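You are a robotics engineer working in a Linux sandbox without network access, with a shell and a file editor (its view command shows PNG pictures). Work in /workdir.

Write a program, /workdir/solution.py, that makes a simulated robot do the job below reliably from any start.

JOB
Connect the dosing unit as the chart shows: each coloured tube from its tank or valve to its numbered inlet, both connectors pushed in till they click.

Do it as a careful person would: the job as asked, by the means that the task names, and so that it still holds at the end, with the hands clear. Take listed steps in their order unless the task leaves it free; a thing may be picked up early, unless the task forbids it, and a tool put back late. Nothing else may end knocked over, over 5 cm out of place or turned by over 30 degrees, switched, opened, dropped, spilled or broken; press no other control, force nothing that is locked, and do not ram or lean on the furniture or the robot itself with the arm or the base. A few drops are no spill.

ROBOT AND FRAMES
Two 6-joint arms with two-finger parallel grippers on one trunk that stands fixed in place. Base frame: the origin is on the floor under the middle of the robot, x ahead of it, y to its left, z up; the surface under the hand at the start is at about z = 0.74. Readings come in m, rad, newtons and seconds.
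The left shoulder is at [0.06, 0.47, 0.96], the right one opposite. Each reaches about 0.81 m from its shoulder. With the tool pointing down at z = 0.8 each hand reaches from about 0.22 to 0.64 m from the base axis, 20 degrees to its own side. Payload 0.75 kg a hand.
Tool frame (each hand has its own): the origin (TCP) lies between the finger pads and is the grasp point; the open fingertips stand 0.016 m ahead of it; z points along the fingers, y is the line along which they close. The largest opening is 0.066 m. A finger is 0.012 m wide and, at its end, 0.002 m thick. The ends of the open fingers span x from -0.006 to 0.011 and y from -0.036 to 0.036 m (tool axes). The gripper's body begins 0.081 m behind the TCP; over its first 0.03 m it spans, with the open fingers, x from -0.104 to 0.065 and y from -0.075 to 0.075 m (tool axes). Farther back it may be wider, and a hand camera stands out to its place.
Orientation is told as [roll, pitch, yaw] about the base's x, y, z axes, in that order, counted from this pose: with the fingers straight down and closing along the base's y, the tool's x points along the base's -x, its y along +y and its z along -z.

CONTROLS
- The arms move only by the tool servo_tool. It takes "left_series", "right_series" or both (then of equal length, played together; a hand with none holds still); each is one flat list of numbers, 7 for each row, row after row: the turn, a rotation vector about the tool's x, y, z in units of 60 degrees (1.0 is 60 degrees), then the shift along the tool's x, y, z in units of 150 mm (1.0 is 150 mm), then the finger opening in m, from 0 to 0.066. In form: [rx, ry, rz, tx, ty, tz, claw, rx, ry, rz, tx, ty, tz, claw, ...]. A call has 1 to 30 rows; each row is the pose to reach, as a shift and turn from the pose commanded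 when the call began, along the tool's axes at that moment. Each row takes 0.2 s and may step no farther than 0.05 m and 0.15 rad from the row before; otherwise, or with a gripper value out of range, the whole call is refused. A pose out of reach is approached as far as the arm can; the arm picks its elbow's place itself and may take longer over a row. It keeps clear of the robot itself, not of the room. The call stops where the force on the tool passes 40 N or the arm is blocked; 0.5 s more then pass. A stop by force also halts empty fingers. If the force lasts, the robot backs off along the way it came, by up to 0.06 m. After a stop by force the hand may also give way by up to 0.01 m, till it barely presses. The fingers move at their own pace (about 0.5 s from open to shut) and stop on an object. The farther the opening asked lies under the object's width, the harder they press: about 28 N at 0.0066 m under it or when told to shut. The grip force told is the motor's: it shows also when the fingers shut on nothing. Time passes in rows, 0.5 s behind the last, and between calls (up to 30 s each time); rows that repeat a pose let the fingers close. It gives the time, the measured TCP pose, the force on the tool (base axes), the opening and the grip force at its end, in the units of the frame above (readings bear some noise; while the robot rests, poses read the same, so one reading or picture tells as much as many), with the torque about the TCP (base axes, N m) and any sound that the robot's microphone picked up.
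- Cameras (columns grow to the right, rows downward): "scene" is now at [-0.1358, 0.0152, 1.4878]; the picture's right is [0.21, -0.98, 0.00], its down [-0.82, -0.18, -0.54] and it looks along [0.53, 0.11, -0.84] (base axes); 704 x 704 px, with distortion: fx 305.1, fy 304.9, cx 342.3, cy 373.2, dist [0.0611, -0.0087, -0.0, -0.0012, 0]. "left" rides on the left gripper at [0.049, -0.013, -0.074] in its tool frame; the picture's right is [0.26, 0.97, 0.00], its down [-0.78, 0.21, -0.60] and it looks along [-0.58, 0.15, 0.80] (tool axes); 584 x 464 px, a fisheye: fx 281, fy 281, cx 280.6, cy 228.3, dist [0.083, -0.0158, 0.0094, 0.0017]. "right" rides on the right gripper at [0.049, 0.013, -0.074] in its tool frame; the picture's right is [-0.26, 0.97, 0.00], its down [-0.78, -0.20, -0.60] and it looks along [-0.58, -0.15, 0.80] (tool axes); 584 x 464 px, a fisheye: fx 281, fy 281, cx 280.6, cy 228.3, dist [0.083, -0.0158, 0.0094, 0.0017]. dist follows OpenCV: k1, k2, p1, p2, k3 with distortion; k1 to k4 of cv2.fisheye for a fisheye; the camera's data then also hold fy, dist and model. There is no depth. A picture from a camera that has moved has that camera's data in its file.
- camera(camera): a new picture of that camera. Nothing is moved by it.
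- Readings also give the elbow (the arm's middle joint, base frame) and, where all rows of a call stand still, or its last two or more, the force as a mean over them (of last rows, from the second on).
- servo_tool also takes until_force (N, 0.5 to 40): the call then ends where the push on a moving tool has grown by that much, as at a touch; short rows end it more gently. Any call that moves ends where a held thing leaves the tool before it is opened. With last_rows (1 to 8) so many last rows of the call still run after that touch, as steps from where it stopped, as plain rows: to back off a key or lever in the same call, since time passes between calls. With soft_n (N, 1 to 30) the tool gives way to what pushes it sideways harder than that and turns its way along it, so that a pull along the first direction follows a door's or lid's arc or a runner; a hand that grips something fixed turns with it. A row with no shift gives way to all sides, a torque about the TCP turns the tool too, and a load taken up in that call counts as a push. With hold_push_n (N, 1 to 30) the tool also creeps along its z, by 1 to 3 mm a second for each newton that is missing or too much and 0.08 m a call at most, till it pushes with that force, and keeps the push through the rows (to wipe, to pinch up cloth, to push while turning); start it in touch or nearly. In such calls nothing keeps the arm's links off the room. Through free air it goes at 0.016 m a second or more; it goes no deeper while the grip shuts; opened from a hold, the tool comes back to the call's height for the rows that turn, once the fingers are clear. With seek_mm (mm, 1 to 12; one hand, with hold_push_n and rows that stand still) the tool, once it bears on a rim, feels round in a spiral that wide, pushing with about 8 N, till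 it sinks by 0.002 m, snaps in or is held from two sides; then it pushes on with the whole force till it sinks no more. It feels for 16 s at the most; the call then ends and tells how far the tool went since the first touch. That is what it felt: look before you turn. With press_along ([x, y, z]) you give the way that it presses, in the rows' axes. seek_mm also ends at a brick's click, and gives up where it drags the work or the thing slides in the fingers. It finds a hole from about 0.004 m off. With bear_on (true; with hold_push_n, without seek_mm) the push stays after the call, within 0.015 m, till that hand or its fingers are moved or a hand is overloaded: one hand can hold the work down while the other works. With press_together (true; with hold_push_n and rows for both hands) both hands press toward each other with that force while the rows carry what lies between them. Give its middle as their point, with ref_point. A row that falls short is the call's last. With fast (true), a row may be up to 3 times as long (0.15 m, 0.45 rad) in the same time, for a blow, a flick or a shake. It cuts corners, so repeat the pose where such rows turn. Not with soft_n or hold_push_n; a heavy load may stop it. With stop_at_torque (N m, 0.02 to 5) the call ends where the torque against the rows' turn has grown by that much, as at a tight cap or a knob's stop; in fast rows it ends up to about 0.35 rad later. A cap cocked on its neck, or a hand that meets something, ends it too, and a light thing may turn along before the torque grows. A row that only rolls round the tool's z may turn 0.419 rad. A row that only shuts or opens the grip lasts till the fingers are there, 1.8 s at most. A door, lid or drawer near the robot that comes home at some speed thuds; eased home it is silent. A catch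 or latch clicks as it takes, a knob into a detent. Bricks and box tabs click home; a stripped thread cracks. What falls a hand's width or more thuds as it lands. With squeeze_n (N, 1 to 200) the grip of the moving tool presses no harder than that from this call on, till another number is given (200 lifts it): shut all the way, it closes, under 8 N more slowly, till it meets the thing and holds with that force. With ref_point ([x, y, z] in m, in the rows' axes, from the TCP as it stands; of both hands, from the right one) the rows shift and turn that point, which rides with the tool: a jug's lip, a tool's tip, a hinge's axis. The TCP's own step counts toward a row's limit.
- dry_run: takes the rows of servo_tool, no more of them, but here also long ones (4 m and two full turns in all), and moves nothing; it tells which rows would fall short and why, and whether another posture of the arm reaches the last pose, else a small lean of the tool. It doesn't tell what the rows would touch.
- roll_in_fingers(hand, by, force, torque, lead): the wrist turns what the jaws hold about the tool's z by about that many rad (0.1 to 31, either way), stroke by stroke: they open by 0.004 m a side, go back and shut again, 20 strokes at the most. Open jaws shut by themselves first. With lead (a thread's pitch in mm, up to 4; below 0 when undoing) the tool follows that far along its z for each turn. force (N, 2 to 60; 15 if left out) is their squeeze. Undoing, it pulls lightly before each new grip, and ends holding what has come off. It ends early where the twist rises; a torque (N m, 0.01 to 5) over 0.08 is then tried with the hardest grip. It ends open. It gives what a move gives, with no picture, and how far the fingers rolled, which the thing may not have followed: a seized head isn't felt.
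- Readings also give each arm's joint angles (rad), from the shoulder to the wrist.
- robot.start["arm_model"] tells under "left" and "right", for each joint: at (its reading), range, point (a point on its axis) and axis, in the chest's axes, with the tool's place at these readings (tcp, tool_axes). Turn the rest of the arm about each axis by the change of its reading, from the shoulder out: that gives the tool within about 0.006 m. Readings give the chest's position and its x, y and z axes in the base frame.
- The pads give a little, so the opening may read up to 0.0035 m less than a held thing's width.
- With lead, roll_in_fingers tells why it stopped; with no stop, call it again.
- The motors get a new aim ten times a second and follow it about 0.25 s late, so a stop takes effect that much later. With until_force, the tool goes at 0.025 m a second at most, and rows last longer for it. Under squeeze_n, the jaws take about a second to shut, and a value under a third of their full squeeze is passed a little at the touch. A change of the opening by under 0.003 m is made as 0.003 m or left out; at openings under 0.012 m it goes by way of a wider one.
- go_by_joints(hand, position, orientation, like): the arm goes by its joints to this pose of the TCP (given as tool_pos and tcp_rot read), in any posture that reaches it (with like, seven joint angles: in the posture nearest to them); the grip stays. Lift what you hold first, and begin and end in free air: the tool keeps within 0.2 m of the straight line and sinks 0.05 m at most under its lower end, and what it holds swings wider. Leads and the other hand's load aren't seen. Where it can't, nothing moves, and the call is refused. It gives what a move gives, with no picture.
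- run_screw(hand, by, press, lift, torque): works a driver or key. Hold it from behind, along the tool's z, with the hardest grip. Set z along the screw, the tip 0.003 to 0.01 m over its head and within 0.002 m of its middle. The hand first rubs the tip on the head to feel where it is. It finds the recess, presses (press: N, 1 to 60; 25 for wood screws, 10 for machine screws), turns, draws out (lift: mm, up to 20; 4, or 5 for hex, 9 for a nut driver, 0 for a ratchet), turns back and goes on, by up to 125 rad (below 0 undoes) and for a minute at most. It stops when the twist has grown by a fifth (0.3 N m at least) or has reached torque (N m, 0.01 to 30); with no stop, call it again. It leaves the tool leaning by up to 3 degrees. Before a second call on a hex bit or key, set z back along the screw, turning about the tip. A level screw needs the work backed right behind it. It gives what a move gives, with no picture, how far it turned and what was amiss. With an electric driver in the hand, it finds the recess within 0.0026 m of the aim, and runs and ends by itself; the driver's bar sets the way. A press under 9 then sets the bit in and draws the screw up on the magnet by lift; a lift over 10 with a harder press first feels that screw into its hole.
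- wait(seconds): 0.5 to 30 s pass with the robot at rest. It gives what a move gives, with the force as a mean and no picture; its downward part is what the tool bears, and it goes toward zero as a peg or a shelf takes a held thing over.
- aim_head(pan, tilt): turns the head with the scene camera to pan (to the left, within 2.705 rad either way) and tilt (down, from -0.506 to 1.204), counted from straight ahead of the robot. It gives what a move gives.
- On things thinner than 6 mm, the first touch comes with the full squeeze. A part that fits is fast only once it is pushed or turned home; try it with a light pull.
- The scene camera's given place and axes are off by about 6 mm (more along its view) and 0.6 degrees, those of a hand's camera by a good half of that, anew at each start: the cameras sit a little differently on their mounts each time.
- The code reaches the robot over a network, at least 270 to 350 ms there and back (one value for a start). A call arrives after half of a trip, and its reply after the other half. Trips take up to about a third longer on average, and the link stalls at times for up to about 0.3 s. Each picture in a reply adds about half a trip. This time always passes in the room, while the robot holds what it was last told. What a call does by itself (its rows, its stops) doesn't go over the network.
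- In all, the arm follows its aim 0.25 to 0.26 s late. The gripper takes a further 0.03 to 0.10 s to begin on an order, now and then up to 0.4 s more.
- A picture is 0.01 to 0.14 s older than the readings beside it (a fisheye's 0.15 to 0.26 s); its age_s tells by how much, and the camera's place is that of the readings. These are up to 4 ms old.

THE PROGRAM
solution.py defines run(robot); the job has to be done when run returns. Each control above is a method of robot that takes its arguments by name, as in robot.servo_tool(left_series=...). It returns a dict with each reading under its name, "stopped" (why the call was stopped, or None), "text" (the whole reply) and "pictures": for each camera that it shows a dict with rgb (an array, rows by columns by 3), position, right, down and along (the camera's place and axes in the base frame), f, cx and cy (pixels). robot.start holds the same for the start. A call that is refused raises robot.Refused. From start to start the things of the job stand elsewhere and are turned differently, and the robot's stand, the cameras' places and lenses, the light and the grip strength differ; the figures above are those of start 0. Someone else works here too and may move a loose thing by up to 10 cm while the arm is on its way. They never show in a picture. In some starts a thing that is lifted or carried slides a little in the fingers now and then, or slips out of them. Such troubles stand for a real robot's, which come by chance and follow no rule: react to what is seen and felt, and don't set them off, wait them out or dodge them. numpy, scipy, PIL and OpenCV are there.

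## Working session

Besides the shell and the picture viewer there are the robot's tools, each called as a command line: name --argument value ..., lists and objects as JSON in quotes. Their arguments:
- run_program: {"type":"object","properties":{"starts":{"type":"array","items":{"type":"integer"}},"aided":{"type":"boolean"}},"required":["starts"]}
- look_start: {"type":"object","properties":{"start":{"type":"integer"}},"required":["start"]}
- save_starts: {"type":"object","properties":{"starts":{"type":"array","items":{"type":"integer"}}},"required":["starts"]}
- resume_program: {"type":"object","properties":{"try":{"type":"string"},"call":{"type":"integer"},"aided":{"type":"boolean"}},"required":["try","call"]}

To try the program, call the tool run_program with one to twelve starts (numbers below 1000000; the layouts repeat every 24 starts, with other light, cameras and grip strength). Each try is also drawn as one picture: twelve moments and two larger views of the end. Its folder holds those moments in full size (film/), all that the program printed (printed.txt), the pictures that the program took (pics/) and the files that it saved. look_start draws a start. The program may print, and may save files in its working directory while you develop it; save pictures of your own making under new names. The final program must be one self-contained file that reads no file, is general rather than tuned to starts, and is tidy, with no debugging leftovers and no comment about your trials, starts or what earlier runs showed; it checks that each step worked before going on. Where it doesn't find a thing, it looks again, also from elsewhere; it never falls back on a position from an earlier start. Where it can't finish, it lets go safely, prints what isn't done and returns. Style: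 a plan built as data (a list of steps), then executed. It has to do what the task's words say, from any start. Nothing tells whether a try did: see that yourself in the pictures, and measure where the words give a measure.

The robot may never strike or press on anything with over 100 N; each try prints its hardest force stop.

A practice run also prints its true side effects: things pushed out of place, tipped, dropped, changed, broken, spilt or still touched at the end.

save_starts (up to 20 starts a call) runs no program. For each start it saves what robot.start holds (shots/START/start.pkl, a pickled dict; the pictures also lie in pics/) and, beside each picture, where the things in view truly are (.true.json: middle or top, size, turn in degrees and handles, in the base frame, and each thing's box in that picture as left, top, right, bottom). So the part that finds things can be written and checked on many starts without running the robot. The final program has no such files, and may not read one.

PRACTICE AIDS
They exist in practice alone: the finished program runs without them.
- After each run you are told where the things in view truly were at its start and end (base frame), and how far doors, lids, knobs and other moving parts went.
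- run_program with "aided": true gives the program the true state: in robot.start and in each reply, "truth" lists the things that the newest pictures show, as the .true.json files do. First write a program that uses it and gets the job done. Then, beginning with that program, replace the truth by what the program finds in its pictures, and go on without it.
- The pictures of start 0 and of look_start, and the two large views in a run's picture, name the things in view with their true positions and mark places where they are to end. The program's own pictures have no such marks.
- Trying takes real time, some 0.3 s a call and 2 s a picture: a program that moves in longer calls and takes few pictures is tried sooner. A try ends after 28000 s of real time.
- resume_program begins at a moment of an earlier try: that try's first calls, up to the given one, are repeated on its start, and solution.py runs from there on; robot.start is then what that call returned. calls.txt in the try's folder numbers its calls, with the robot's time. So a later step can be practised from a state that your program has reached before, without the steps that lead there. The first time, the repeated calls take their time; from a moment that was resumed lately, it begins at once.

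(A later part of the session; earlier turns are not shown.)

```bash
cd /workdir && ls && wc -l src/*.py
```

```text
an.py
an2.py
ba0.pkl
ba0.py
body.py
build.py
cmdlog.py
core0.py
exp1.py
exp2.py
exp3.py
exp4.py
exphead.py
kin0.py
lib.py
mont.py
pics
replan.py
rl.py
runs
scenes.py
shots
sm.py
solution.py
src
start0
t1.py
t10.py
t11.py
t12.py
t13.py
t14.py
t15.py
t16.py
t17.py
t18.py
t19.py
t2.pkl
t2.py
t20.py
t21.py
t22.py
t3.py
t4.pkl
t4.py
t5.pkl
t5.py
t6.py
t7.py
t8.py
t9.py
tri.py
v
vis0.py
   68 src/dev.py
   24 src/exp_wiggle.py
   56 src/motion.py
  197 src/p1_parts.py
  383 src/p2_vision.py
  290 src/p3_arm.py
  559 src/p4_job.py
 1577 total
```

```bash
cd /workdir && cat src/p1_parts.py src/p2_vision.py
```

```text
"""Connects the dosing unit: every tube from its tank or valve to its inlet, pushed in till it clicks.

Places are given in the unit's frame, in metres: the origin is the mouth of inlet 3, x points into
the ports, y to the left and z up. The frame is found in the pictures at every start.
"""
import contextlib
import itertools
from dataclasses import dataclass, replace
from functools import cached_property

import cv2
import numpy as np
from scipy import ndimage
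from scipy.spatial import KDTree
from scipy.spatial.transform import Rotation

# ---------------------------------------------------------------- the job and its parts

X, Y, Z = np.eye(3)
MM = 0.001

CHART = {
    "blue": ("WATER", "inlet 1"),
    "yellow": ("DISH SOAP", "inlet 2"),
    "pink": ("HAND SOAP", "inlet 3"),
    "green": ("FLOOR CLEANER", "inlet 4"),
    "purple": ("GLASS CLEANER", "inlet 5"),
}
TUBE_OF = {port: colour for colour, ports in CHART.items() for port in ports}
PARTNER = {port: other for ports in CHART.values() for port, other in (ports, ports[::-1])}
PORTS = {name: Y * y * MM for name, y in {
    "WATER": 329.6, "HAND SOAP": 249.8, "GLASS CLEANER": 163.0,
    "inlet 1": 84.0, "inlet 2": 42.0, "inlet 3": 0.0, "inlet 4": -42.0, "inlet 5": -84.0,
    "DISH SOAP": -165.0, "FLOOR CLEANER": -252.2}.items()}

TABLE_IN_BASE = 0.74
TABLE = -46 * MM
UNIT_TOP = 50 * MM

# The connector's outline from its collar to its white spigot: place along the axis, radius.
PROFILE = np.array([(-27.9, 4.05), (-22.2, 5.05), (-15.45, 8.8), (13.1, 8.7),
                    (13.11, 4.1), (28.7, 4.1), (29.4, 3.5)]) * MM
TAIL, SHOULDER, TIP = PROFILE[[0, 3, -1], 0]
BARREL_RADIUS, TUBE_RADIUS = 8.4 * MM, 2.5 * MM
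HOME_DEPTH = TIP - SHOULDER
LYING = TABLE + BARREL_RADIUS

# Lowest and highest hue (degrees) and the saturation from which a pixel counts in full.
COLOURS = {"blue": (190, 242, 0.35), "purple": (254, 298, 0.28), "pink": (304, 354, 0.17),
           "yellow": (43, 75, 0.48), "green": (90, 170, 0.3)}


@dataclass
class Mark:
    """A dark spot on the unit: its centroid, its upward direction and the spread of its ink."""
    point: np.ndarray
    up: np.ndarray
    spread: tuple
    port: str = None


MARKS = [Mark(point, Z, (2.05, 2.05) if name == "WATER" else (2.47, 2.47), name)
         for name, point in PORTS.items()]
for digit_y, front, top in [(83.1, (1.9, 6.4), (2.1, 7.9)), (41.7, (3.1, 6.9), (3.8, 8.6)),
                            (-0.4, (3.1, 6.5), (3.85, 8.2)), (-42.5, (3.05, 6.0), (3.8, 7.4)),
                            (-83.8, (3.15, 6.6), (4.0, 8.1))]:
    MARKS.append(Mark(np.array([0.0, digit_y, -27.7]) * MM, Z, front))
    MARKS.append(Mark(np.array([19.8, digit_y, 26.0]) * MM, X, top))
MARK_POINTS = np.array([mark.point for mark in MARKS])

# The hand, in the tool's frame. A finger's edges are counted outward from its pad.
FINGERS_DOWN = np.diag([-1.0, 1.0, -1.0])
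FINGER_EDGES = np.array([[(-22.6, 5.6, -40), (-2.2, 0, 16)], [(-2.2, 0, 16), (7.5, 0, 16)],
                         [(7.5, 2.1, 16), (14.8, 17.8, -20)]]) * MM
HAND_BODY = np.array(list(itertools.product((-104, -30, 65), (-75, 0, 75), (-81,)))) * MM
PAD = np.array([2.0, 0.0, 10.5]) * MM      # the point between the pads that goes on a connector's axis
BARREL, COLLAR = -5 * MM, -28 * MM         # where along that axis it can be gripped
GRIP_WIDTHS = {BARREL: (13 * MM, 18.5 * MM), COLLAR: (2.5 * MM, 14 * MM)}
WIDE, NARROW = 0.066, 0.027


class Setback(Exception):
    """A step did not work out."""


# ---------------------------------------------------------------- geometry

def unit(v):
    return v / (np.linalg.norm(v, axis=-1, keepdims=True) + 1e-12)


def turn(vector):
    return Rotation.from_rotvec(vector).as_matrix()


def rotvec(matrix):
    return Rotation.from_matrix(matrix).as_rotvec()


def ramp(value, zero, one):
    return np.clip((value - zero) / (one - zero), 0, 1)


@dataclass
class Pose:
    pos: np.ndarray
    rot: np.ndarray

    def __matmul__(self, other):
        return Pose(self.outward(other.pos), self.rot @ other.rot)

    def inverse(self):
        return Pose(-self.pos @ self.rot, self.rot.T)

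    def outward(self, points):
        return points @ self.rot.T + self.pos

    def inward(self, points):
        return (points - self.pos) @ self.rot

    def shifted(self, shift):
        return Pose(self.pos + shift, self.rot)

    def nudged(self, step):
        """Shifted and turned by six numbers in its own axes."""
        return self @ Pose(step[:3], turn(step[3:6]))

    def towards(self, other, share):
        swing = turn(rotvec(other.rot @ self.rot.T) * share)
        return Pose(self.pos + (other.pos - self.pos) * share, swing @ self.rot)

    def apart(self, other):
        return np.linalg.norm(other.pos - self.pos), np.linalg.norm(rotvec(other.rot @ self.rot.T))


def pointing(centre, axis):
    """The pose of a connector: x along its axis, y level."""
    side = unit(np.cross(Z, axis))
    return Pose(np.array(centre, float), np.array([axis, side, np.cross(axis, side)]).T)


def seated(port, depth=HOME_DEPTH):
    """The pose of a connector whose tip is this deep in the port."""
    return pointing(PORTS[port] + X * (depth - TIP), X)


def attitude(heading, pitch, lean=0.0):
    """Tool axes: fingers pitched forward, leaned about the heading, then headed (degrees)."""
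    heading, pitch, lean = np.radians([heading, pitch, lean])
    return turn(Z * heading) @ turn(X * lean) @ turn(-Y * pitch) @ FINGERS_DOWN


def gripping(connector, pitch, lean, at=BARREL):
    """The pose of a hand that takes this connector with its fingertips just clear of the table."""
    rot = attitude(0, pitch, lean)
    hand = connector @ Pose(X * at - rot @ PAD, rot)
    tips = (FINGER_EDGES[1] + Y * NARROW / 2) * np.array([[(1, 1, 1)], [(1, -1, 1)]])
    return withdrawn(hand, max(0.0, TABLE + 0.5 * MM - hand.outward(tips)[..., 2].min()))


def withdrawn(hand, distance):
    return hand.shifted(-distance * hand.rot[:, 2])


def leaned(pose, lean):
    return pose @ Pose(np.zeros(3), turn(X * np.radians(lean)))


def in_fingers(centre, axis):
    """The pose, in the tool's frame, of a connector that the pads have centred between them."""
    axis = unit(axis * (1, 0, 1))
    return Pose(centre * (1, 0, 1), np.array([axis, Y, np.cross(axis, Y)]).T)


def finger_depths(points, opening):
    """How deep points of the tool's frame lie within a finger, and within the gap between the two."""
    (front_top, front), _, (rear, rear_top) = FINGER_EDGES
    up = front[2] - points[..., 2]
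    front_slope = (front_top - front) / (front[2] - front_top[2])
    rear_slope = (rear_top - rear) / (rear[2] - rear_top[2])
    within = np.minimum(up, np.minimum(points[..., 0] - front[0] - front_slope[0] * up,
                                       rear[0] + rear_slope[0] * up - points[..., 0]))
    out = np.abs(points[..., 1]) - opening / 2
    return (np.minimum(within, np.minimum(out, rear[1] + rear_slope[1] * up - out)),
            np.minimum(within, -out))


def estimate(misses, mean, covariance, start=None, rounds=4):
    """The likeliest state and its covariance, from a prior and from misses told in sigmas."""
    state, prior = (mean if start is None else start).copy(), np.linalg.inv(covariance)
    for _ in range(rounds):
        miss = misses(state)
        slope = np.array([misses(state + step) - miss for step in np.eye(len(state)) * 1e-6]).T * 1e6
        weight = 1 / (1 + (miss / max(2.0, 2 * np.median(np.abs(miss)))) ** 2)
        information = slope.T @ (weight[:, None] * slope) + prior
        state = state - np.linalg.solve(information, slope.T @ (weight * miss) + prior @ (state - mean))
    return state, np.linalg.inv(information)


# ---------------------------------------------------------------- pictures

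def sample(image, pixels):
    flat = pixels.reshape(-1, 2).astype(np.float32)
    grid = np.resize(flat, (len(flat) // 512 + 1, 512, 2))
    values = cv2.remap(image, grid, None, cv2.INTER_LINEAR, borderMode=cv2.BORDER_REPLICATE)
    return values.reshape(grid.size // 2, -1)[:len(flat)].reshape(pixels.shape[:-1] + image.shape[2:])


def white_of(rgb):
    """The colour in which this camera shows white things."""
    pixels = rgb.reshape(-1, 3)
    top = pixels.max(1)
    pale = (top >= np.median(top)) & (pixels.min(1) > 0.7 * top)
    unclipped = pale & (top < 250)
    chosen = unclipped if unclipped.sum() > 2000 else pale
    return np.median(pixels[chosen], axis=0) if chosen.any() else np.full(3, 200, np.float32)


class View:
    """A picture with its lens and its pose."""

    def __init__(self, picture, white=None):
        self.rgb = np.asarray(picture["rgb"], np.float32)
        self.white = white_of(self.rgb) if white is None else white
        axes = np.array([picture["right"], picture["down"], picture["along"]], float).T
        self.told = Pose(np.array(picture["position"], float), Rotation.from_matrix(axes).as_matrix())
        self.pose = self.told
        self.focal = np.array([picture["f"], picture.get("fy", picture["f"])])
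        self.middle = np.array([picture["cx"], picture["cy"]])
        self.lens = picture["dist"]
        self.fisheye = picture.get("model") == "fisheye"

    def through_lens(self, points):
        k, flat = self.lens, points[..., :2]
        if self.fisheye:
            radius = np.linalg.norm(flat, axis=-1, keepdims=True) + 1e-12
            angle = np.arctan2(radius, points[..., 2:])
            flat = flat / radius * angle * np.polyval([k[3], k[2], k[1], k[0], 1], angle ** 2)
        else:
            flat = flat / np.maximum(points[..., 2:], 1e-3)
            square = np.minimum((flat ** 2).sum(-1, keepdims=True), 4.0)
            skew = np.array([k[3], k[2]])
            flat = flat * (np.polyval([k[4], k[1], k[0], 1], square) + 2 * (flat @ skew)[..., None]) + skew * square
        return flat * self.focal + self.middle

    def project(self, points):
        return self.through_lens(self.pose.inward(points))

    def shows(self, pixels, border=2):
        inside = (pixels >= border) & (pixels <= np.array(self.rgb.shape[1::-1]) - 1 - border)
        return inside.all(-1)

    def shade_at(self, colour, points):
        pixels = self.project(points)
        return sample(self.shades[colour], pixels) * self.shows(pixels)

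    def blank(self, colour, points):
        """Leaves the thing that these points span out of a colour's shade."""
        cv2.fillConvexPoly(self.shades[colour], cv2.convexHull(self.project(points).round().astype(np.int32)), 0)

    @cached_property
    def shades(self):
        """For every tube colour, and for white, how surely each pixel has it."""
        balanced = cv2.GaussianBlur(self.rgb, (0, 0), 0.6) / self.white
        hue, saturation, value = cv2.split(cv2.cvtColor(balanced.astype(np.float32), cv2.COLOR_RGB2HSV))
        shades = {colour: ramp(hue, low - 3, low + 3) * ramp(hue, high + 3, high - 3)
                  * ramp(saturation, 0.6 * full, full) * ramp(value, 0.12, 0.22)
                  for colour, (low, high, full) in COLOURS.items()}
        shades["any"] = sum(shades.values())
        shades["white"] = ramp(saturation, 0.33, 0.17) * ramp(value, 0.35, 0.55) * (1 - shades["any"])
        return shades

    @cached_property
    def ground(self):
        """The picture without its thin things."""
        return cv2.medianBlur(self.rgb.astype(np.uint8), 9).astype(np.float32)

    @cached_property
    def tints(self):
        return self.off_colour(cv2.GaussianBlur(self.rgb, (0, 0), 0.6), self.ground)

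    def off_colour(self, colours, ground):
        """The part of these colours that no lighter or darker ground explains."""
        colours, ground = colours / self.white, unit(ground / self.white)
        return colours - ground * (colours * ground).sum(-1, keepdims=True)

    def edges(self, pixels, normals, reach, fitness):
        """Where the best edge crosses each normal, to a fraction of a pixel, and whether there is one."""
        steps = np.arange(-reach - 2, reach + 2.01, 0.5)
        line = pixels[:, None] + normals[:, None] * steps[:, None]
        colours = sample(self.rgb, line)
        sharpness = np.linalg.norm(ndimage.gaussian_filter1d(colours, 1.5, axis=1, order=1), axis=-1)
        strength = (sharpness[:, 4:-4] * fitness(line[:, :-8], line[:, 8:])
                    / (1 + 0.5 * (steps[4:-4] / reach) ** 2))
        best = strength.argmax(1) + 4
        window = colours[np.arange(len(pixels))[:, None], best[:, None] + np.arange(-4, 5)]
        contrast = window[:, 0] - window[:, -1]
        inner = ((window - window[:, -1:]) * contrast[:, None]).sum((1, 2)) / ((contrast ** 2).sum(1) + 1e-6)
        found = pixels + normals * (steps[best] - 2.25 + 0.5 * inner)[:, None]
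        return found, (strength.max(1) > 2.5) & (np.linalg.norm(contrast, axis=1) > 25) & self.shows(found, 4)


# ---------------------------------------------------------------- the unit's marks

def find_mark(view, mark, margin):
    """The pixel of a mark's centroid if it shows whole within the margin (mm), else None."""
    if abs(np.cross(Y, mark.up) @ unit(mark.point - view.pose.pos)) < 0.3:
        return None
    spread = np.array(mark.spread)
    centre, *beside = view.project(mark.point + np.array([0 * Y, Y, mark.up]) * MM)
    grain = 1 / np.linalg.norm(beside - centre, axis=1)
    half = 1.9 * spread + margin + 1.5 * grain
    grid = np.stack(np.meshgrid(*[np.arange(-h, h, 0.5) for h in half]), -1)
    plane = np.array([Y, mark.up]) * MM
    pixels = view.project(mark.point + grid @ plane)
    if not view.shows(pixels).all():
        return None
    patch = sample(view.rgb, pixels)
    grey = patch.max(-1)
    near = (np.abs(grid) < margin + spread).all(-1)
    paper, ink = np.percentile(grey[near], 85), grey[near].min()
    if ink > 0.72 * paper or paper < 30:
        return None
    blobs, _ = ndimage.label(grey < 0.6 * paper + 0.4 * ink)
    sizes = np.bincount(blobs.ravel())
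    sizes[np.r_[0, blobs[0], blobs[-1], blobs[:, 0], blobs[:, -1]]] = 0
    if sizes.max() < 25 * spread.prod():
        return None
    blob = ndimage.binary_dilation(blobs == sizes.argmax(), iterations=3)
    ring = patch[ndimage.binary_dilation(blob, iterations=2) & ~blob]
    paper = np.median(ring, axis=0)
    if np.percentile(np.abs(ring - paper).max(1), 92) > 0.3 * paper.max() or paper.max() <= ink:
        return None
    weight = ramp(grey, paper.max(), 0.2 * paper.max() + 0.8 * ink)[blob]
    centroid = np.average(grid[blob], axis=0, weights=weight)
    seen = np.sqrt(np.average((grid[blob] - centroid) ** 2, axis=0, weights=weight))
    if (seen < 0.88 * spread).any() or (seen > np.hypot(1.12 * spread, 1.1 * grain)).any():
        return None
    return view.project(mark.point + centroid @ plane)


def find_marks(view, margin, marks=MARKS):
    found = [(mark, find_mark(view, mark, margin)) for mark in marks]
    return [(mark, pixel) for mark, pixel in found if pixel is not None]


def mark_misses(view, camera, found):
    """How far marks lie from where a camera at this pose should see them, in sigmas."""
    local = camera.inward(np.array([mark.point for mark, _ in found]))
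    slack = np.array([0.2 if mark.port else 0.4 for mark, _ in found]) * MM
    sigma = np.hypot(0.15, slack * view.focal[0] / np.linalg.norm(local, axis=1))
    return ((view.through_lens(local) - [pixel for _, pixel in found]) / sigma[:, None]).ravel()


def marks_beside(eye, connector):
    """The marks that this connector leaves in full view."""
    along = np.linspace(TAIL, TIP, 20)
    spine = connector.outward(X * along[:, None]) - eye
    clearance = np.linalg.norm(np.cross(unit(MARK_POINTS - eye)[:, None], spine), axis=-1) - np.interp(along, *PROFILE.T)
    return [mark for mark, gap in zip(MARKS, clearance.min(1)) if gap > 1.8 * max(mark.spread) * MM]


def recognise_unit(view, places, turns, spread):
    """Tries camera poses in the unit's frame. Sets the one at which most marks fit, and gives them."""
    scale = view.focal[0] / np.linalg.norm(places.mean(0)) * MM
    grey = cv2.GaussianBlur(view.rgb.max(-1), (0, 0), 0.7)
    width = int(9 * scale) * 2 + 3
    paper = cv2.morphologyEx(grey, cv2.MORPH_CLOSE, np.ones((width, width), np.uint8))
    dark = cv2.GaussianBlur(ramp((paper - grey) / (paper + 30), 0.12, 0.35), (0, 0), 2.5 * scale)
    dark -= cv2.GaussianBlur(dark, (0, 0), 7 * scale)
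    scores = sample(dark, view.through_lens((MARK_POINTS - places[:, None]) @ turns)).sum(1)
    anchors = view.through_lens((MARK_POINTS[[3, 7]] - places[:, None]) @ turns)
    best = ([], view.pose)
    for _ in range(6):
        top = scores.argmax()
        scores[np.abs(anchors - anchors[top]).max((1, 2)) < 8 * scale] = -np.inf
        guess = view.pose = Pose(places[top], turns[top])
        for margin in (9, 6, 4):
            found = find_marks(view, margin)
            if len(found) < 4:
                break
            step, _ = estimate(lambda s: mark_misses(view, guess.nudged(s), found),
                               np.zeros(6), np.diag(np.repeat(spread, 3) ** 2))
            view.pose = guess.nudged(step)
        else:
            fits = np.abs(mark_misses(view, view.pose, found)).reshape(-1, 2).max(1) < 4
            best = max(best, (list(itertools.compress(found, fits)), view.pose), key=lambda b: len(b[0]))
    found, view.pose = best
    sure = len(found) >= 7 and any(mark.port and not mark.port.startswith("inlet") for mark, _ in found)
    return found if sure else []


def locate_unit(view):
    """Searches the table for the unit. Gives the base's pose in the unit's frame, or None."""
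    x, y, yaw = np.meshgrid(np.arange(0.42, 0.62, 0.004), np.arange(-0.22, 0.22, 0.004), np.radians(np.arange(-9, 9.1, 1.5)))
    origins = np.stack([x.ravel(), y.ravel(), np.full(x.size, TABLE_IN_BASE - TABLE)], 1)
    back = turn(-Z * yaw.reshape(-1, 1))
    places = np.einsum("nij,nj->ni", back, view.told.pos - origins)
    return view.pose @ view.told.inverse() if recognise_unit(view, places, back @ view.told.rot, (0.008, 0.012)) else None


# ---------------------------------------------------------------- connectors and tubes

# How a connector may rest: raised off the table (mm) and tipped forward (degrees).
RESTS = [(0, 0), (10, 25), (10, -20), (15, 0), (25, 45), (30, 20), (30, -20), (45, 0)]


def likeness(view, colour, centres, axes):
    """How well a connector at each of these poses explains the picture; about 1 for a real one."""
    across = unit(np.cross(axes, centres - view.pose.pos))

    def shade(name, along, aside):
        spots = np.array(list(itertools.product(along, aside))) * MM
        points = centres[:, None] + axes[:, None] * spots[:, :1] + across[:, None] * spots[:, 1:]
        return view.shade_at(name, points).mean(1)

    barrel = ((-15, -9, -3, 3, 9), (-5.5, 0, 5.5))
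    stripe = np.minimum(shade(colour, (-42, -52), (-5.5,)), shade(colour, (-42, -52), (5.5,)))
    return (0.45 * shade(colour, *barrel) + 0.2 * shade("any", *barrel)
            + 0.1 * shade(colour, (-24, -31), (0,)) + 0.25 * shade("white", (22, 26), (-1.5, 1.5))
            - 0.4 * shade(colour, (-14, -3, 8), (-13, 13)) - 0.15 * shade(colour, (-31,), (-9, 9))
            - 0.2 * shade(colour, (24,), (-5, 0, 5)) - 0.4 * stripe)


def table_grid(step):
    x, y = np.meshgrid(np.arange(-0.33, -0.012, step), np.arange(-0.42, 0.48, step), indexing="ij")
    return np.stack([x, y, np.full_like(x, LYING)], -1)


def spot_connectors(view, colour, least=0.45):
    """Scores and rough poses of the connectors of one colour that lie on the table, the clearest first."""
    grid = table_grid(2.5 * MM)
    thick = ndimage.uniform_filter(view.shade_at(colour, grid), (4, 4)) > 0.6
    if not thick.any():
        return []
    blobs, _ = ndimage.label(ndimage.binary_dilation(thick, iterations=2))
    too_long = np.array([max(blobs[box].shape) * 2.5 * MM > 0.15 for box in ndimage.find_objects(blobs)])
    seeds = grid[thick]
    headings = np.radians(np.arange(0, 360, 12))
    centres = np.repeat(seeds, len(headings), axis=0)
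    axes = np.tile(turn(Z * headings[:, None])[..., 0], (len(seeds), 1))
    scores = (likeness(view, colour, centres, axes) + 0.06 * np.minimum(axes[:, 0], 0)
              - 0.4 * np.repeat(too_long[blobs[thick] - 1], len(headings)))
    spotted = []
    while scores.max() > least and len(spotted) < 4:
        top = scores.argmax()
        alike = ((np.linalg.norm(centres - centres[top], axis=1) < 8 * MM) & (axes @ axes[top] > 0.85))
        weight = np.maximum(scores[alike] - scores[top] + 0.08, 0)
        pose = pointing(np.average(centres[alike], axis=0, weights=weight), unit(weight @ axes[alike]))
        spotted.append((scores[top], pose))
        scores[(np.abs(pose.inward(centres)) < np.array([28, 12, 12]) * MM).all(1)] = 0
    return spotted


def hull_of(connector):
    """Points on the top and the sides of a connector."""
    along = np.linspace(TAIL, TIP, 20)[:, None]
    return connector.outward(X * along + np.array([-Y, Z, Y])[:, None] * np.interp(along, *PROFILE.T)).reshape(-1, 3)


def leg_of(port, bend=0.0, twist=0.0):
    """The part of a plugged tube that hangs in the air; it curves sideways by the bend and the twist."""
    length = np.arange(0.0, 0.15, 0.003)
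    share = length / 0.15
    heading = share * (bend + twist * share)
    behind = np.cumsum(np.cos(heading)) * 0.003 + SHOULDER - TAIL
    sag = (TABLE + TUBE_RADIUS) * share ** 2 * (3 - 2 * share)
    return PORTS[port] + np.stack([-behind, np.cumsum(np.sin(heading)) * 0.003, sag], 1)


def trace_leg(view, port):
    legs = np.array([leg_of(port, bend, twist) for bend in np.arange(-2, 2.01, 0.1) for twist in np.arange(-1, 1.01, 0.25)])
    barrel = sample(view.rgb, view.project(seated(port).outward(X * np.array([[-10], [-5], [0]]) * MM))).mean(0)
    pixels = view.project(legs)
    tint = unit(view.off_colour(barrel, sample(view.ground, pixels)))
    return legs[(sample(view.tints, pixels) * tint).sum(-1).clip(-0.02, 0.1).sum(1).argmax()]


def lying_tubes(view, hanging):
    """Points of the table on which something thin and coloured shows that is not one of the hanging points."""
    grid = table_grid(2 * MM) + Z * (TUBE_RADIUS - BARREL_RADIUS)
    tint = np.linalg.norm(sample(view.tints, view.project(grid)), axis=-1)
    pieces, _ = ndimage.label(tint > 0.055)
    lying = grid[(pieces > 0) & (np.bincount(pieces.ravel())[pieces] > 20) & (tint > 0.75 * ndimage.maximum_filter(tint, 5))]
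    return lying[KDTree(view.project(hanging)).query(view.project(lying))[0] > 2.5]


def outline(eye):
    """A connector's silhouette from an eye in its own frame: points, normals, and which are spigot."""
    reach = np.linalg.norm(eye[1:])
    away = np.array([0, -eye[1], -eye[2]]) / reach
    aside = np.cross(X, away)
    rows = []
    for (s0, r0), (s1, r1) in zip(PROFILE, PROFILE[1:]):
        slope = (r1 - r0) / (s1 - s0)
        for s in np.arange(s0 + 0.8 * MM, s1, 1.5 * MM):
            radius = r0 + slope * (s - s0)
            cosine = (slope * (s - eye[0]) - radius) / reach
            if abs(cosine) < 1:
                rows += [(s, radius, sign * np.arccos(cosine), slope, 0) for sign in (-1, 1)]
    for s, radius in PROFILE:
        rows += [(s, radius, angle, 0, 1) for angle in np.arange(0, 2 * np.pi, 1.1 * MM / radius)]
    s, radius, angle, slope, rim = np.array(rows).T[..., None]
    radial = np.cos(angle) * away + np.sin(angle) * aside
    points = s * X + radius * radial
    rays = unit(points - eye)
    normals = unit(np.cross(np.where(rim, np.cross(X, radial), X + slope * radial), rays))
    normals *= np.sign((normals * radial).sum(1, keepdims=True))
    spigot = s[:, 0] > SHOULDER
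    probes = (points + normals * 0.05 * MM)[:, None] + rays[:, None] * np.arange(-50, 50, 0.5)[:, None] * MM
    solid = np.interp(probes[..., 0], *PROFILE.T, left=0, right=0) > np.linalg.norm(probes[..., 1:], axis=-1)
    solid &= spigot[:, None] | (probes[..., 0] < SHOULDER)
    tube = (probes[..., 0] < TAIL) & (np.linalg.norm(probes[..., 1:], axis=-1) < TUBE_RADIUS + MM)
    free = ~(solid | tube).any(1)
    return points[free], normals[free], spigot[free]


def fit_connector(view, colour, guess, spread, hand, opening):
    """Fits a connector's silhouette to the picture. Gives its pose and the share of it that fits.

    The spread tells how far off the guess may be: along its x, y, z, then about its y and z.
    """
    def posed(state):
        return guess.nudged(np.r_[state[:3], 0, state[3:5]])

    state, covariance = np.zeros(6), np.diag(np.r_[spread, 0.1] ** 2)
    for reach in (12, 7, 4, 3, 2):
        pose = posed(state)
        points, normals, spigot = outline(pose.inward(view.pose.pos))
        placed = pose.outward(points)
        sight = view.pose.pos + (placed - view.pose.pos)[:, None] * np.linspace(0.3, 1, 60)[:, None]
        pixels = view.project(placed)
        clear = view.shows(pixels, 4) & (finger_depths(hand.inward(sight), opening)[0] < -0.7 * MM).all(1)
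        points, pixels, spigot = points[clear], pixels[clear], spigot[clear]
        across = unit(view.project(pose.outward(points + normals[clear] * 0.1 * MM)) - pixels)
        if len(points) < 20:
            return pose, 0.0

        def fitness(inner, outer):
            inner, outer = (np.where(spigot[:, None], sample(view.shades["white"], side),
                                     sample(view.shades[colour], side)) for side in (inner, outer))
            return inner * (1 - 0.85 * outer)

        edges, seen = view.edges(pixels, across, reach, fitness)
        if seen.sum() < 15:
            return pose, 0.0

        def misses(s):
            off = ((view.project(posed(s).outward(points)) - edges) * across).sum(1) + s[5]
            return off[seen] / 0.5

        state, _ = estimate(misses, np.zeros(6), covariance, state, rounds=2)
    fits = np.abs(misses(state)) < 2
    return posed(state), (fits & ~spigot[seen]).sum() / max((~spigot).sum(), 40)


def locate_connector(view, colour, guesses, hand, opening):
    """Like fit_connector, from rough guesses, for a connector that may rest tilted on other tubes."""
    best = (None, 0.0)
    spread = (4 * MM, 4 * MM, 4 * MM, 0.15, 0.15)
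    for (rise, tilt), guess in itertools.product(RESTS, guesses):
        raised = guess.shifted(unit(view.pose.pos - guess.pos) * rise * MM) @ Pose(np.zeros(3), turn(Y * np.radians(tilt)))
        pose, quality = fit_connector(view, colour, raised, spread, hand, opening)
        if quality > best[1] and pose.outward(X * np.array([[TAIL], [TIP]]))[:, 2].min() > TABLE - 2 * MM:
            best = (pointing(pose.pos, pose.rot[:, 0]), quality)
        if best[1] > 0.85:
            break
    return best


def finger_outline(opening):
    """Points on the fingers' edges, and points a little farther round each finger."""
    points, ahead = [], []
    for side in (-1, 1):
        for start, end in (FINGER_EDGES + Y * opening / 2) * (1, side, 1):
            count = int(np.clip(np.linalg.norm(end - start) / (3 * MM), 4, 14))
            on_edge = start + (end - start) * np.linspace(0.12, 0.88, count)[:, None]
            points.append(on_edge)
            ahead.append(on_edge + unit(end - start) * side * 0.1 * MM)
    return np.vstack(points), np.vstack(ahead)
```

```bash
cd /workdir && cat src/p3_arm.py
```

```text
# ---------------------------------------------------------------- arms

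JOINTS = [0, 1, 3, 4, 5, 6]
STIFFNESS = np.array([58.0, 270.0, 270.0, 70.0, 130.0, 30.0])       # N m / rad
TRAIL = np.array([[2.0, 6.0, 11.0, 1.0, 1.0, 5.0],                  # by how much the joints trail their aim,
                  [-3.0, -16.0, -5.0, -6.0, -7.0, 0.0]]) * 0.001    # going up and going down
WAIST_LEAD = 0.122                                                  # beyond this the arm counts as blocked
PLAY = np.radians([0.08, 0.06, 0.08, 0.15, 0.2, 0.15])              # of the links against the motors

# What is learnt about an arm: joint offsets, their play, the camera's mount, the unit's place.
OFFSETS, SWAY, MOUNT, PLACE = slice(0, 6), slice(6, 12), slice(12, 18), slice(18, 22)
DOUBT = np.r_[np.radians([1.5, 0.7, 0.8, 2.5, 2.0, 3.0]), PLAY,
              [4.5 * MM] * 3, [np.radians(0.4)] * 3, 12 * MM, 12 * MM, 3 * MM, np.radians(0.8)]


class Kinematics:
    def __init__(self, model, chest, chest_axes):
        self.zero = np.array(model["at"])[JOINTS]
        self.limits = np.array(model["range"])[JOINTS].T
        self.points = np.array(model["point"])[JOINTS] @ chest_axes + chest
        self.axes = unit(np.array(model["axis"])[JOINTS] @ chest_axes)
        self.tool = Pose(np.array(model["tcp"]) @ chest_axes + chest,
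                         Rotation.from_matrix((np.array(model["tool_axes"]) @ chest_axes).T).as_matrix())

    def chain(self, q):
        """The tool's pose and the Jacobian at these joint angles."""
        link, axes, points = Pose(np.zeros(3), np.eye(3)), [], []
        for swing, point, axis in zip(turn(self.axes * (q - self.zero)[:, None]), self.points, self.axes):
            axes.append(link.rot @ axis)
            points.append(link.outward(point))
            link = link @ Pose(point - swing @ point, swing)
        tool, axes = link @ self.tool, np.array(axes)
        return tool, np.vstack([np.cross(axes, tool.pos - np.array(points)).T, axes.T])

    def forward(self, q):
        return self.chain(q)[0]

    def within_limits(self, q):
        return self.forward(np.clip(q, self.limits[0] + 0.005, self.limits[1] - 0.005))

    def inverse(self, goal, q):
        """Joint angles near q for this pose, or None."""
        for _ in range(30):
            tool, jacobian = self.chain(q)
            miss = np.r_[goal.pos - tool.pos, rotvec(goal.rot @ tool.rot.T)]
            if np.abs(miss).max() < 2e-5:
                return q
            step = np.linalg.solve(jacobian.T @ jacobian + 1e-5 * np.eye(6), jacobian.T @ miss)
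            q = q + step * min(1.0, 0.35 / np.abs(step).max())
        return None


class Arm:
    """One arm with its camera. It learns from every picture where its hand truly is."""

    def __init__(self, robot, side):
        start = robot.start
        self.robot, self.side, self.sign = robot, side, 1 if side == "left" else -1
        self.model = Kinematics(start["arm_model"][side], np.array(start["chest position"]),
                                np.array(start["chest axes"]))
        self.heard = ""
        self.read(start)
        self.commanded = self.model.forward(self.q)
        self.opening = WIDE
        self.trail = TRAIL
        self.told_mount = self.commanded.inverse() @ View(start["pictures"][side]).told
        self.state, self.covariance = np.zeros(len(DOUBT)), np.diag(DOUBT ** 2)
        self.last_seen_at = self.q
        self.white = None
        self.base = Pose(np.zeros(3), np.eye(3))
        self.parking = Pose(np.array([0.3, 0.4 * self.sign, 0.97]), attitude(0, 5))
        self.parked_q = self.model.inverse(self.parking, self.q)

    # -- where the hand is

    def read(self, reply):
        rot = Rotation.from_euler("xyz", reply[f"{self.side}_tcp_rot"]).as_matrix() @ FINGERS_DOWN
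        q = np.array(reply[f"{self.side}_joint angles"])[JOINTS]
        exact = self.model.inverse(Pose(np.array(reply[f"{self.side}_tool_pos"]), rot), q)
        self.q = q if exact is None else exact
        self.width = reply[f"{self.side}_gripper_width"]
        self.heard += str(reply.get("heard", ""))

    @property
    def clicked(self):
        return "snap" in self.heard or "click" in self.heard

    def base_at(self, state):
        return Pose(state[PLACE][:3], turn(Z * state[PLACE][3])) @ self.base

    def hand_at(self, state):
        return self.base_at(state) @ self.model.forward(self.q + state[OFFSETS] + state[SWAY])

    def mount_at(self, state):
        return self.told_mount.nudged(state[MOUNT])

    def camera_at(self, state):
        return self.hand_at(state) @ self.mount_at(state)

    @property
    def hand(self):
        return self.hand_at(self.state)

    def joints_for(self, hand, near=None):
        """The joint readings at which the hand truly has this pose, or None."""
        offset = self.state[OFFSETS] + self.state[SWAY]
        q = self.model.inverse(self.base_at(self.state).inverse() @ hand, (self.q if near is None else near) + offset)
        return None if q is None else q - offset

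    def strain(self, hand):
        """What speaks against a pose: joints near their limits, a stretched wrist, things in the way."""
        body, fingers = hand.outward(HAND_BODY), hand.outward(finger_outline(NARROW)[0])
        if ((body[:, 2] < np.where(body[:, 0] > -8 * MM, UNIT_TOP, TABLE + 25 * MM)).any()
                or ((fingers[:, 0] > 0) & (fingers[:, 2] < UNIT_TOP - 15 * MM)).any()):
            return np.inf
        q = self.joints_for(hand, self.parked_q)
        if q is None:
            return np.inf
        room = np.minimum(q - self.model.limits[0], self.model.limits[1] - q).min()
        if room < 0.05 or q[4] < 0.15:
            return np.inf
        return 2 * ramp(room, 0.25, 0.05) + 2 * ramp(q[4], 0.45, 0.15)

    # -- moving

    def send(self, poses, opening=None):
        """Commands a series of poses as the motors read them."""
        self.opening = self.opening if opening is None else opening
        for first in range(0, len(poses), 30):
            rows = [self.commanded.inverse() @ pose for pose in poses[first:first + 30]]
            series = [float(number) for row in rows
                      for number in (*(rotvec(row.rot) / np.radians(60)), *(row.pos / 0.15), self.opening)]
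            reply = self.robot.servo_tool(**{f"{self.side}_series": series})
            self.read(reply)
            self.commanded = self.commanded @ rows[-1]
            if reply["stopped"] or self.strays(0.1, 0.35):
                self.commanded = self.model.forward(self.q)
                raise Setback(f"the {self.side} arm " + (reply["stopped"] or "fell short").split(";")[0])

    def strays(self, distance, angle):
        return np.greater(self.model.forward(self.q).apart(self.commanded), (distance, angle)).any()

    def command(self, goals, stride, opening=None):
        poses, last = [], self.commanded
        for goal in goals:
            distance, angle = last.apart(goal)
            count = int(max(distance / stride, angle / min(0.13, 6 * stride))) + 1
            poses += [last.towards(goal, (i + 1) / count) for i in range(count)]
            last = goal
        self.send(poses, opening)

    def trailing(self, motion):
        """By how much each joint's command has to lead for a motion in these directions."""
        share = ramp(motion, -0.002, 0.002)
        return self.trail[0] * share + self.trail[1] * (1 - share)

    def travel(self, *hands, opening=None, stride=0.035):
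        """Takes the hand through these poses."""
        goals, q = [], self.q
        for hand in hands:
            before, q = q, self.joints_for(hand, q)
            if q is None:
                raise Setback(f"the {self.side} arm cannot reach there")
            goals.append(self.model.within_limits(q + self.trailing(q - before)))
        self.command(goals + goals[-1:], stride, opening)

    def swing(self, q, opening=None):
        """A long move through free air, all joints turning evenly."""
        if q is None:
            raise Setback(f"the {self.side} arm cannot reach there")
        goal = q + self.trailing(q - self.q)
        self.command([self.model.within_limits(step) for step in np.linspace(self.q, goal, 6)[1:]], 0.04, opening)
        self.trail = TRAIL

    def creep(self, hand):
        """A short, slow move, from which the joints' trailing is learnt."""
        before = self.q
        self.travel(hand, stride=5 * MM)
        aim = self.model.inverse(self.commanded, self.q)
        if aim is not None:
            signs, moved = np.array([[1], [-1]]), self.q - before
            errors = aim - self.q - self.trail
            errors *= (signs * moved > 0.003) | ((signs * errors > 0) & (np.abs(moved) <= 0.003))
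            self.trail = np.clip(self.trail + 0.7 * errors + 0.35 * errors[::-1], TRAIL - 0.015, TRAIL + 0.015)

    def press(self, hands, point, force):
        """Comes from behind and goes through these poses, pressing at a point with a force."""
        path = [self.joints_for(hand) for hand in (hands[0].shifted(-X * 0.02), *hands)]
        if any(q is None for q in path):
            raise Setback(f"the {self.side} arm cannot reach there")
        to_base = self.base_at(self.state).rot.T
        wrench = np.r_[to_base @ force, to_base @ np.cross(point - hands[0].pos, force)]
        bend = self.model.chain(path[1] + self.state[OFFSETS])[1].T @ wrench / STIFFNESS
        goals = []
        for before, q in zip(path, path[1:]):
            goal = q + bend + self.trailing(q - before)
            goal[0] = np.clip(goal[0], self.q[0] - WAIST_LEAD, self.q[0] + WAIST_LEAD)
            goals.append(self.model.within_limits(goal))
        self.command(goals, 0.03)

    def grip(self, opening):
        self.send([self.commanded] * 2, opening)

    def relax(self):
        """Stays where it is and stops pressing."""
        self.command([self.model.forward(self.q + self.trail.mean(0))], 0.03)

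    def take_post(self, place, angles):
        """Goes, by the readings alone, to a pose that is given for the left hand."""
        heading, pitch, lean = angles
        pose = Pose(np.array(place) * (1, self.sign, 1), attitude(heading * self.sign, pitch, lean * self.sign))
        self.swing(self.model.inverse(pose, self.parked_q), WIDE)

    def park(self):
        here = self.model.forward(self.q)
        if here.apart(self.parking)[0] > 0.04:
            if here.pos[2] < TABLE_IN_BASE + 0.11:
                self.command([withdrawn(here, 0.03).shifted(Z * (TABLE_IN_BASE + 0.1 - here.pos[2]))], 0.03)
            self.swing(self.parked_q)
        if self.strays(0.02, 0.06):
            # After an aim out of reach the robot counts from where it got to.
            self.commanded = self.model.forward(self.q)

    # -- looking

    def picture(self):
        view = View(self.robot.camera(camera=self.side)["pictures"][self.side], self.white)
        self.white = view.white
        exact = self.model.inverse(view.told @ self.told_mount.inverse(), self.q)
        self.q = self.q if exact is None else exact
        kept = np.exp(-np.abs(self.q - self.last_seen_at).max() / 0.4 - 0.05)
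        fade = np.ones(len(DOUBT))
        fade[SWAY] = kept
        self.state, self.covariance = self.state * fade, self.covariance * np.outer(fade, fade)
        self.covariance[SWAY, SWAY] += np.diag(PLAY ** 2) * (1 - kept ** 2)
        self.last_seen_at = self.q
        view.pose = self.camera_at(self.state)
        return view

    def learn(self, view, found):
        if found:
            self.state, self.covariance = estimate(lambda s: mark_misses(view, self.camera_at(s), found),
                                                   self.state, self.covariance, rounds=5)
        view.pose, view.found = self.camera_at(self.state), found

    def look(self, marks=MARKS, margin=5):
        view = self.picture()
        self.learn(view, find_marks(view, margin, marks))
        return view

    def recognise(self):
        """Looks for the unit without trusting the arm's readings. Gives the view if it is found."""
        view = self.picture()
        swings = turn(np.radians(list(itertools.product(np.arange(-10, 10.1, 1.0), repeat=3))))
        found = recognise_unit(view, np.tile(view.pose.pos, (len(swings), 1)), swings @ view.pose.rot, (0.015, 0.05))
        self.learn(view, found)
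        return view if found else None

    def learn_mount(self, views):
        """Measures where the camera sits from the open fingers, dark in all of the views."""
        view = views[0]
        view.rgb = np.max([other.rgb for other in views], axis=0)
        grey = view.rgb.max(-1)
        points, ahead = finger_outline(WIDE)

        def seen_from(mount):
            view.pose = mount
            along = unit(view.project(ahead) - view.project(points))
            return view.project(points), np.stack([along[:, 1], -along[:, 0]], 1)

        mount = self.mount_at(self.state)
        normals = seen_from(mount)[1]
        shifts = np.array(list(itertools.product(np.arange(-10, 10.1), repeat=3))) * MM
        pixels = view.project(points - shifts[:, None])
        contrast = (sample(grey, pixels + 2.5 * normals) - sample(grey, pixels - 2.5 * normals)).clip(-50, 50)
        mount, state = mount.shifted(shifts[contrast.sum(1).argmax()]), None
        for reach in (6, 3, 2):
            pixels, normals = seen_from(mount)
            edges, seen = view.edges(pixels, normals, reach, lambda a, b: sample(grey, b) > sample(grey, a))
            if seen.mean() < 0.5:
                raise Setback(f"the {self.side} camera does not show its fingers")

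            def misses(s):
                return ((view.through_lens(self.mount_at(s).inward(points)) - edges) * normals).sum(1)[seen] / 0.8

            state, covariance = estimate(misses, self.state, self.covariance, state)
            mount = self.mount_at(state)
        self.state, self.covariance = state, covariance
```

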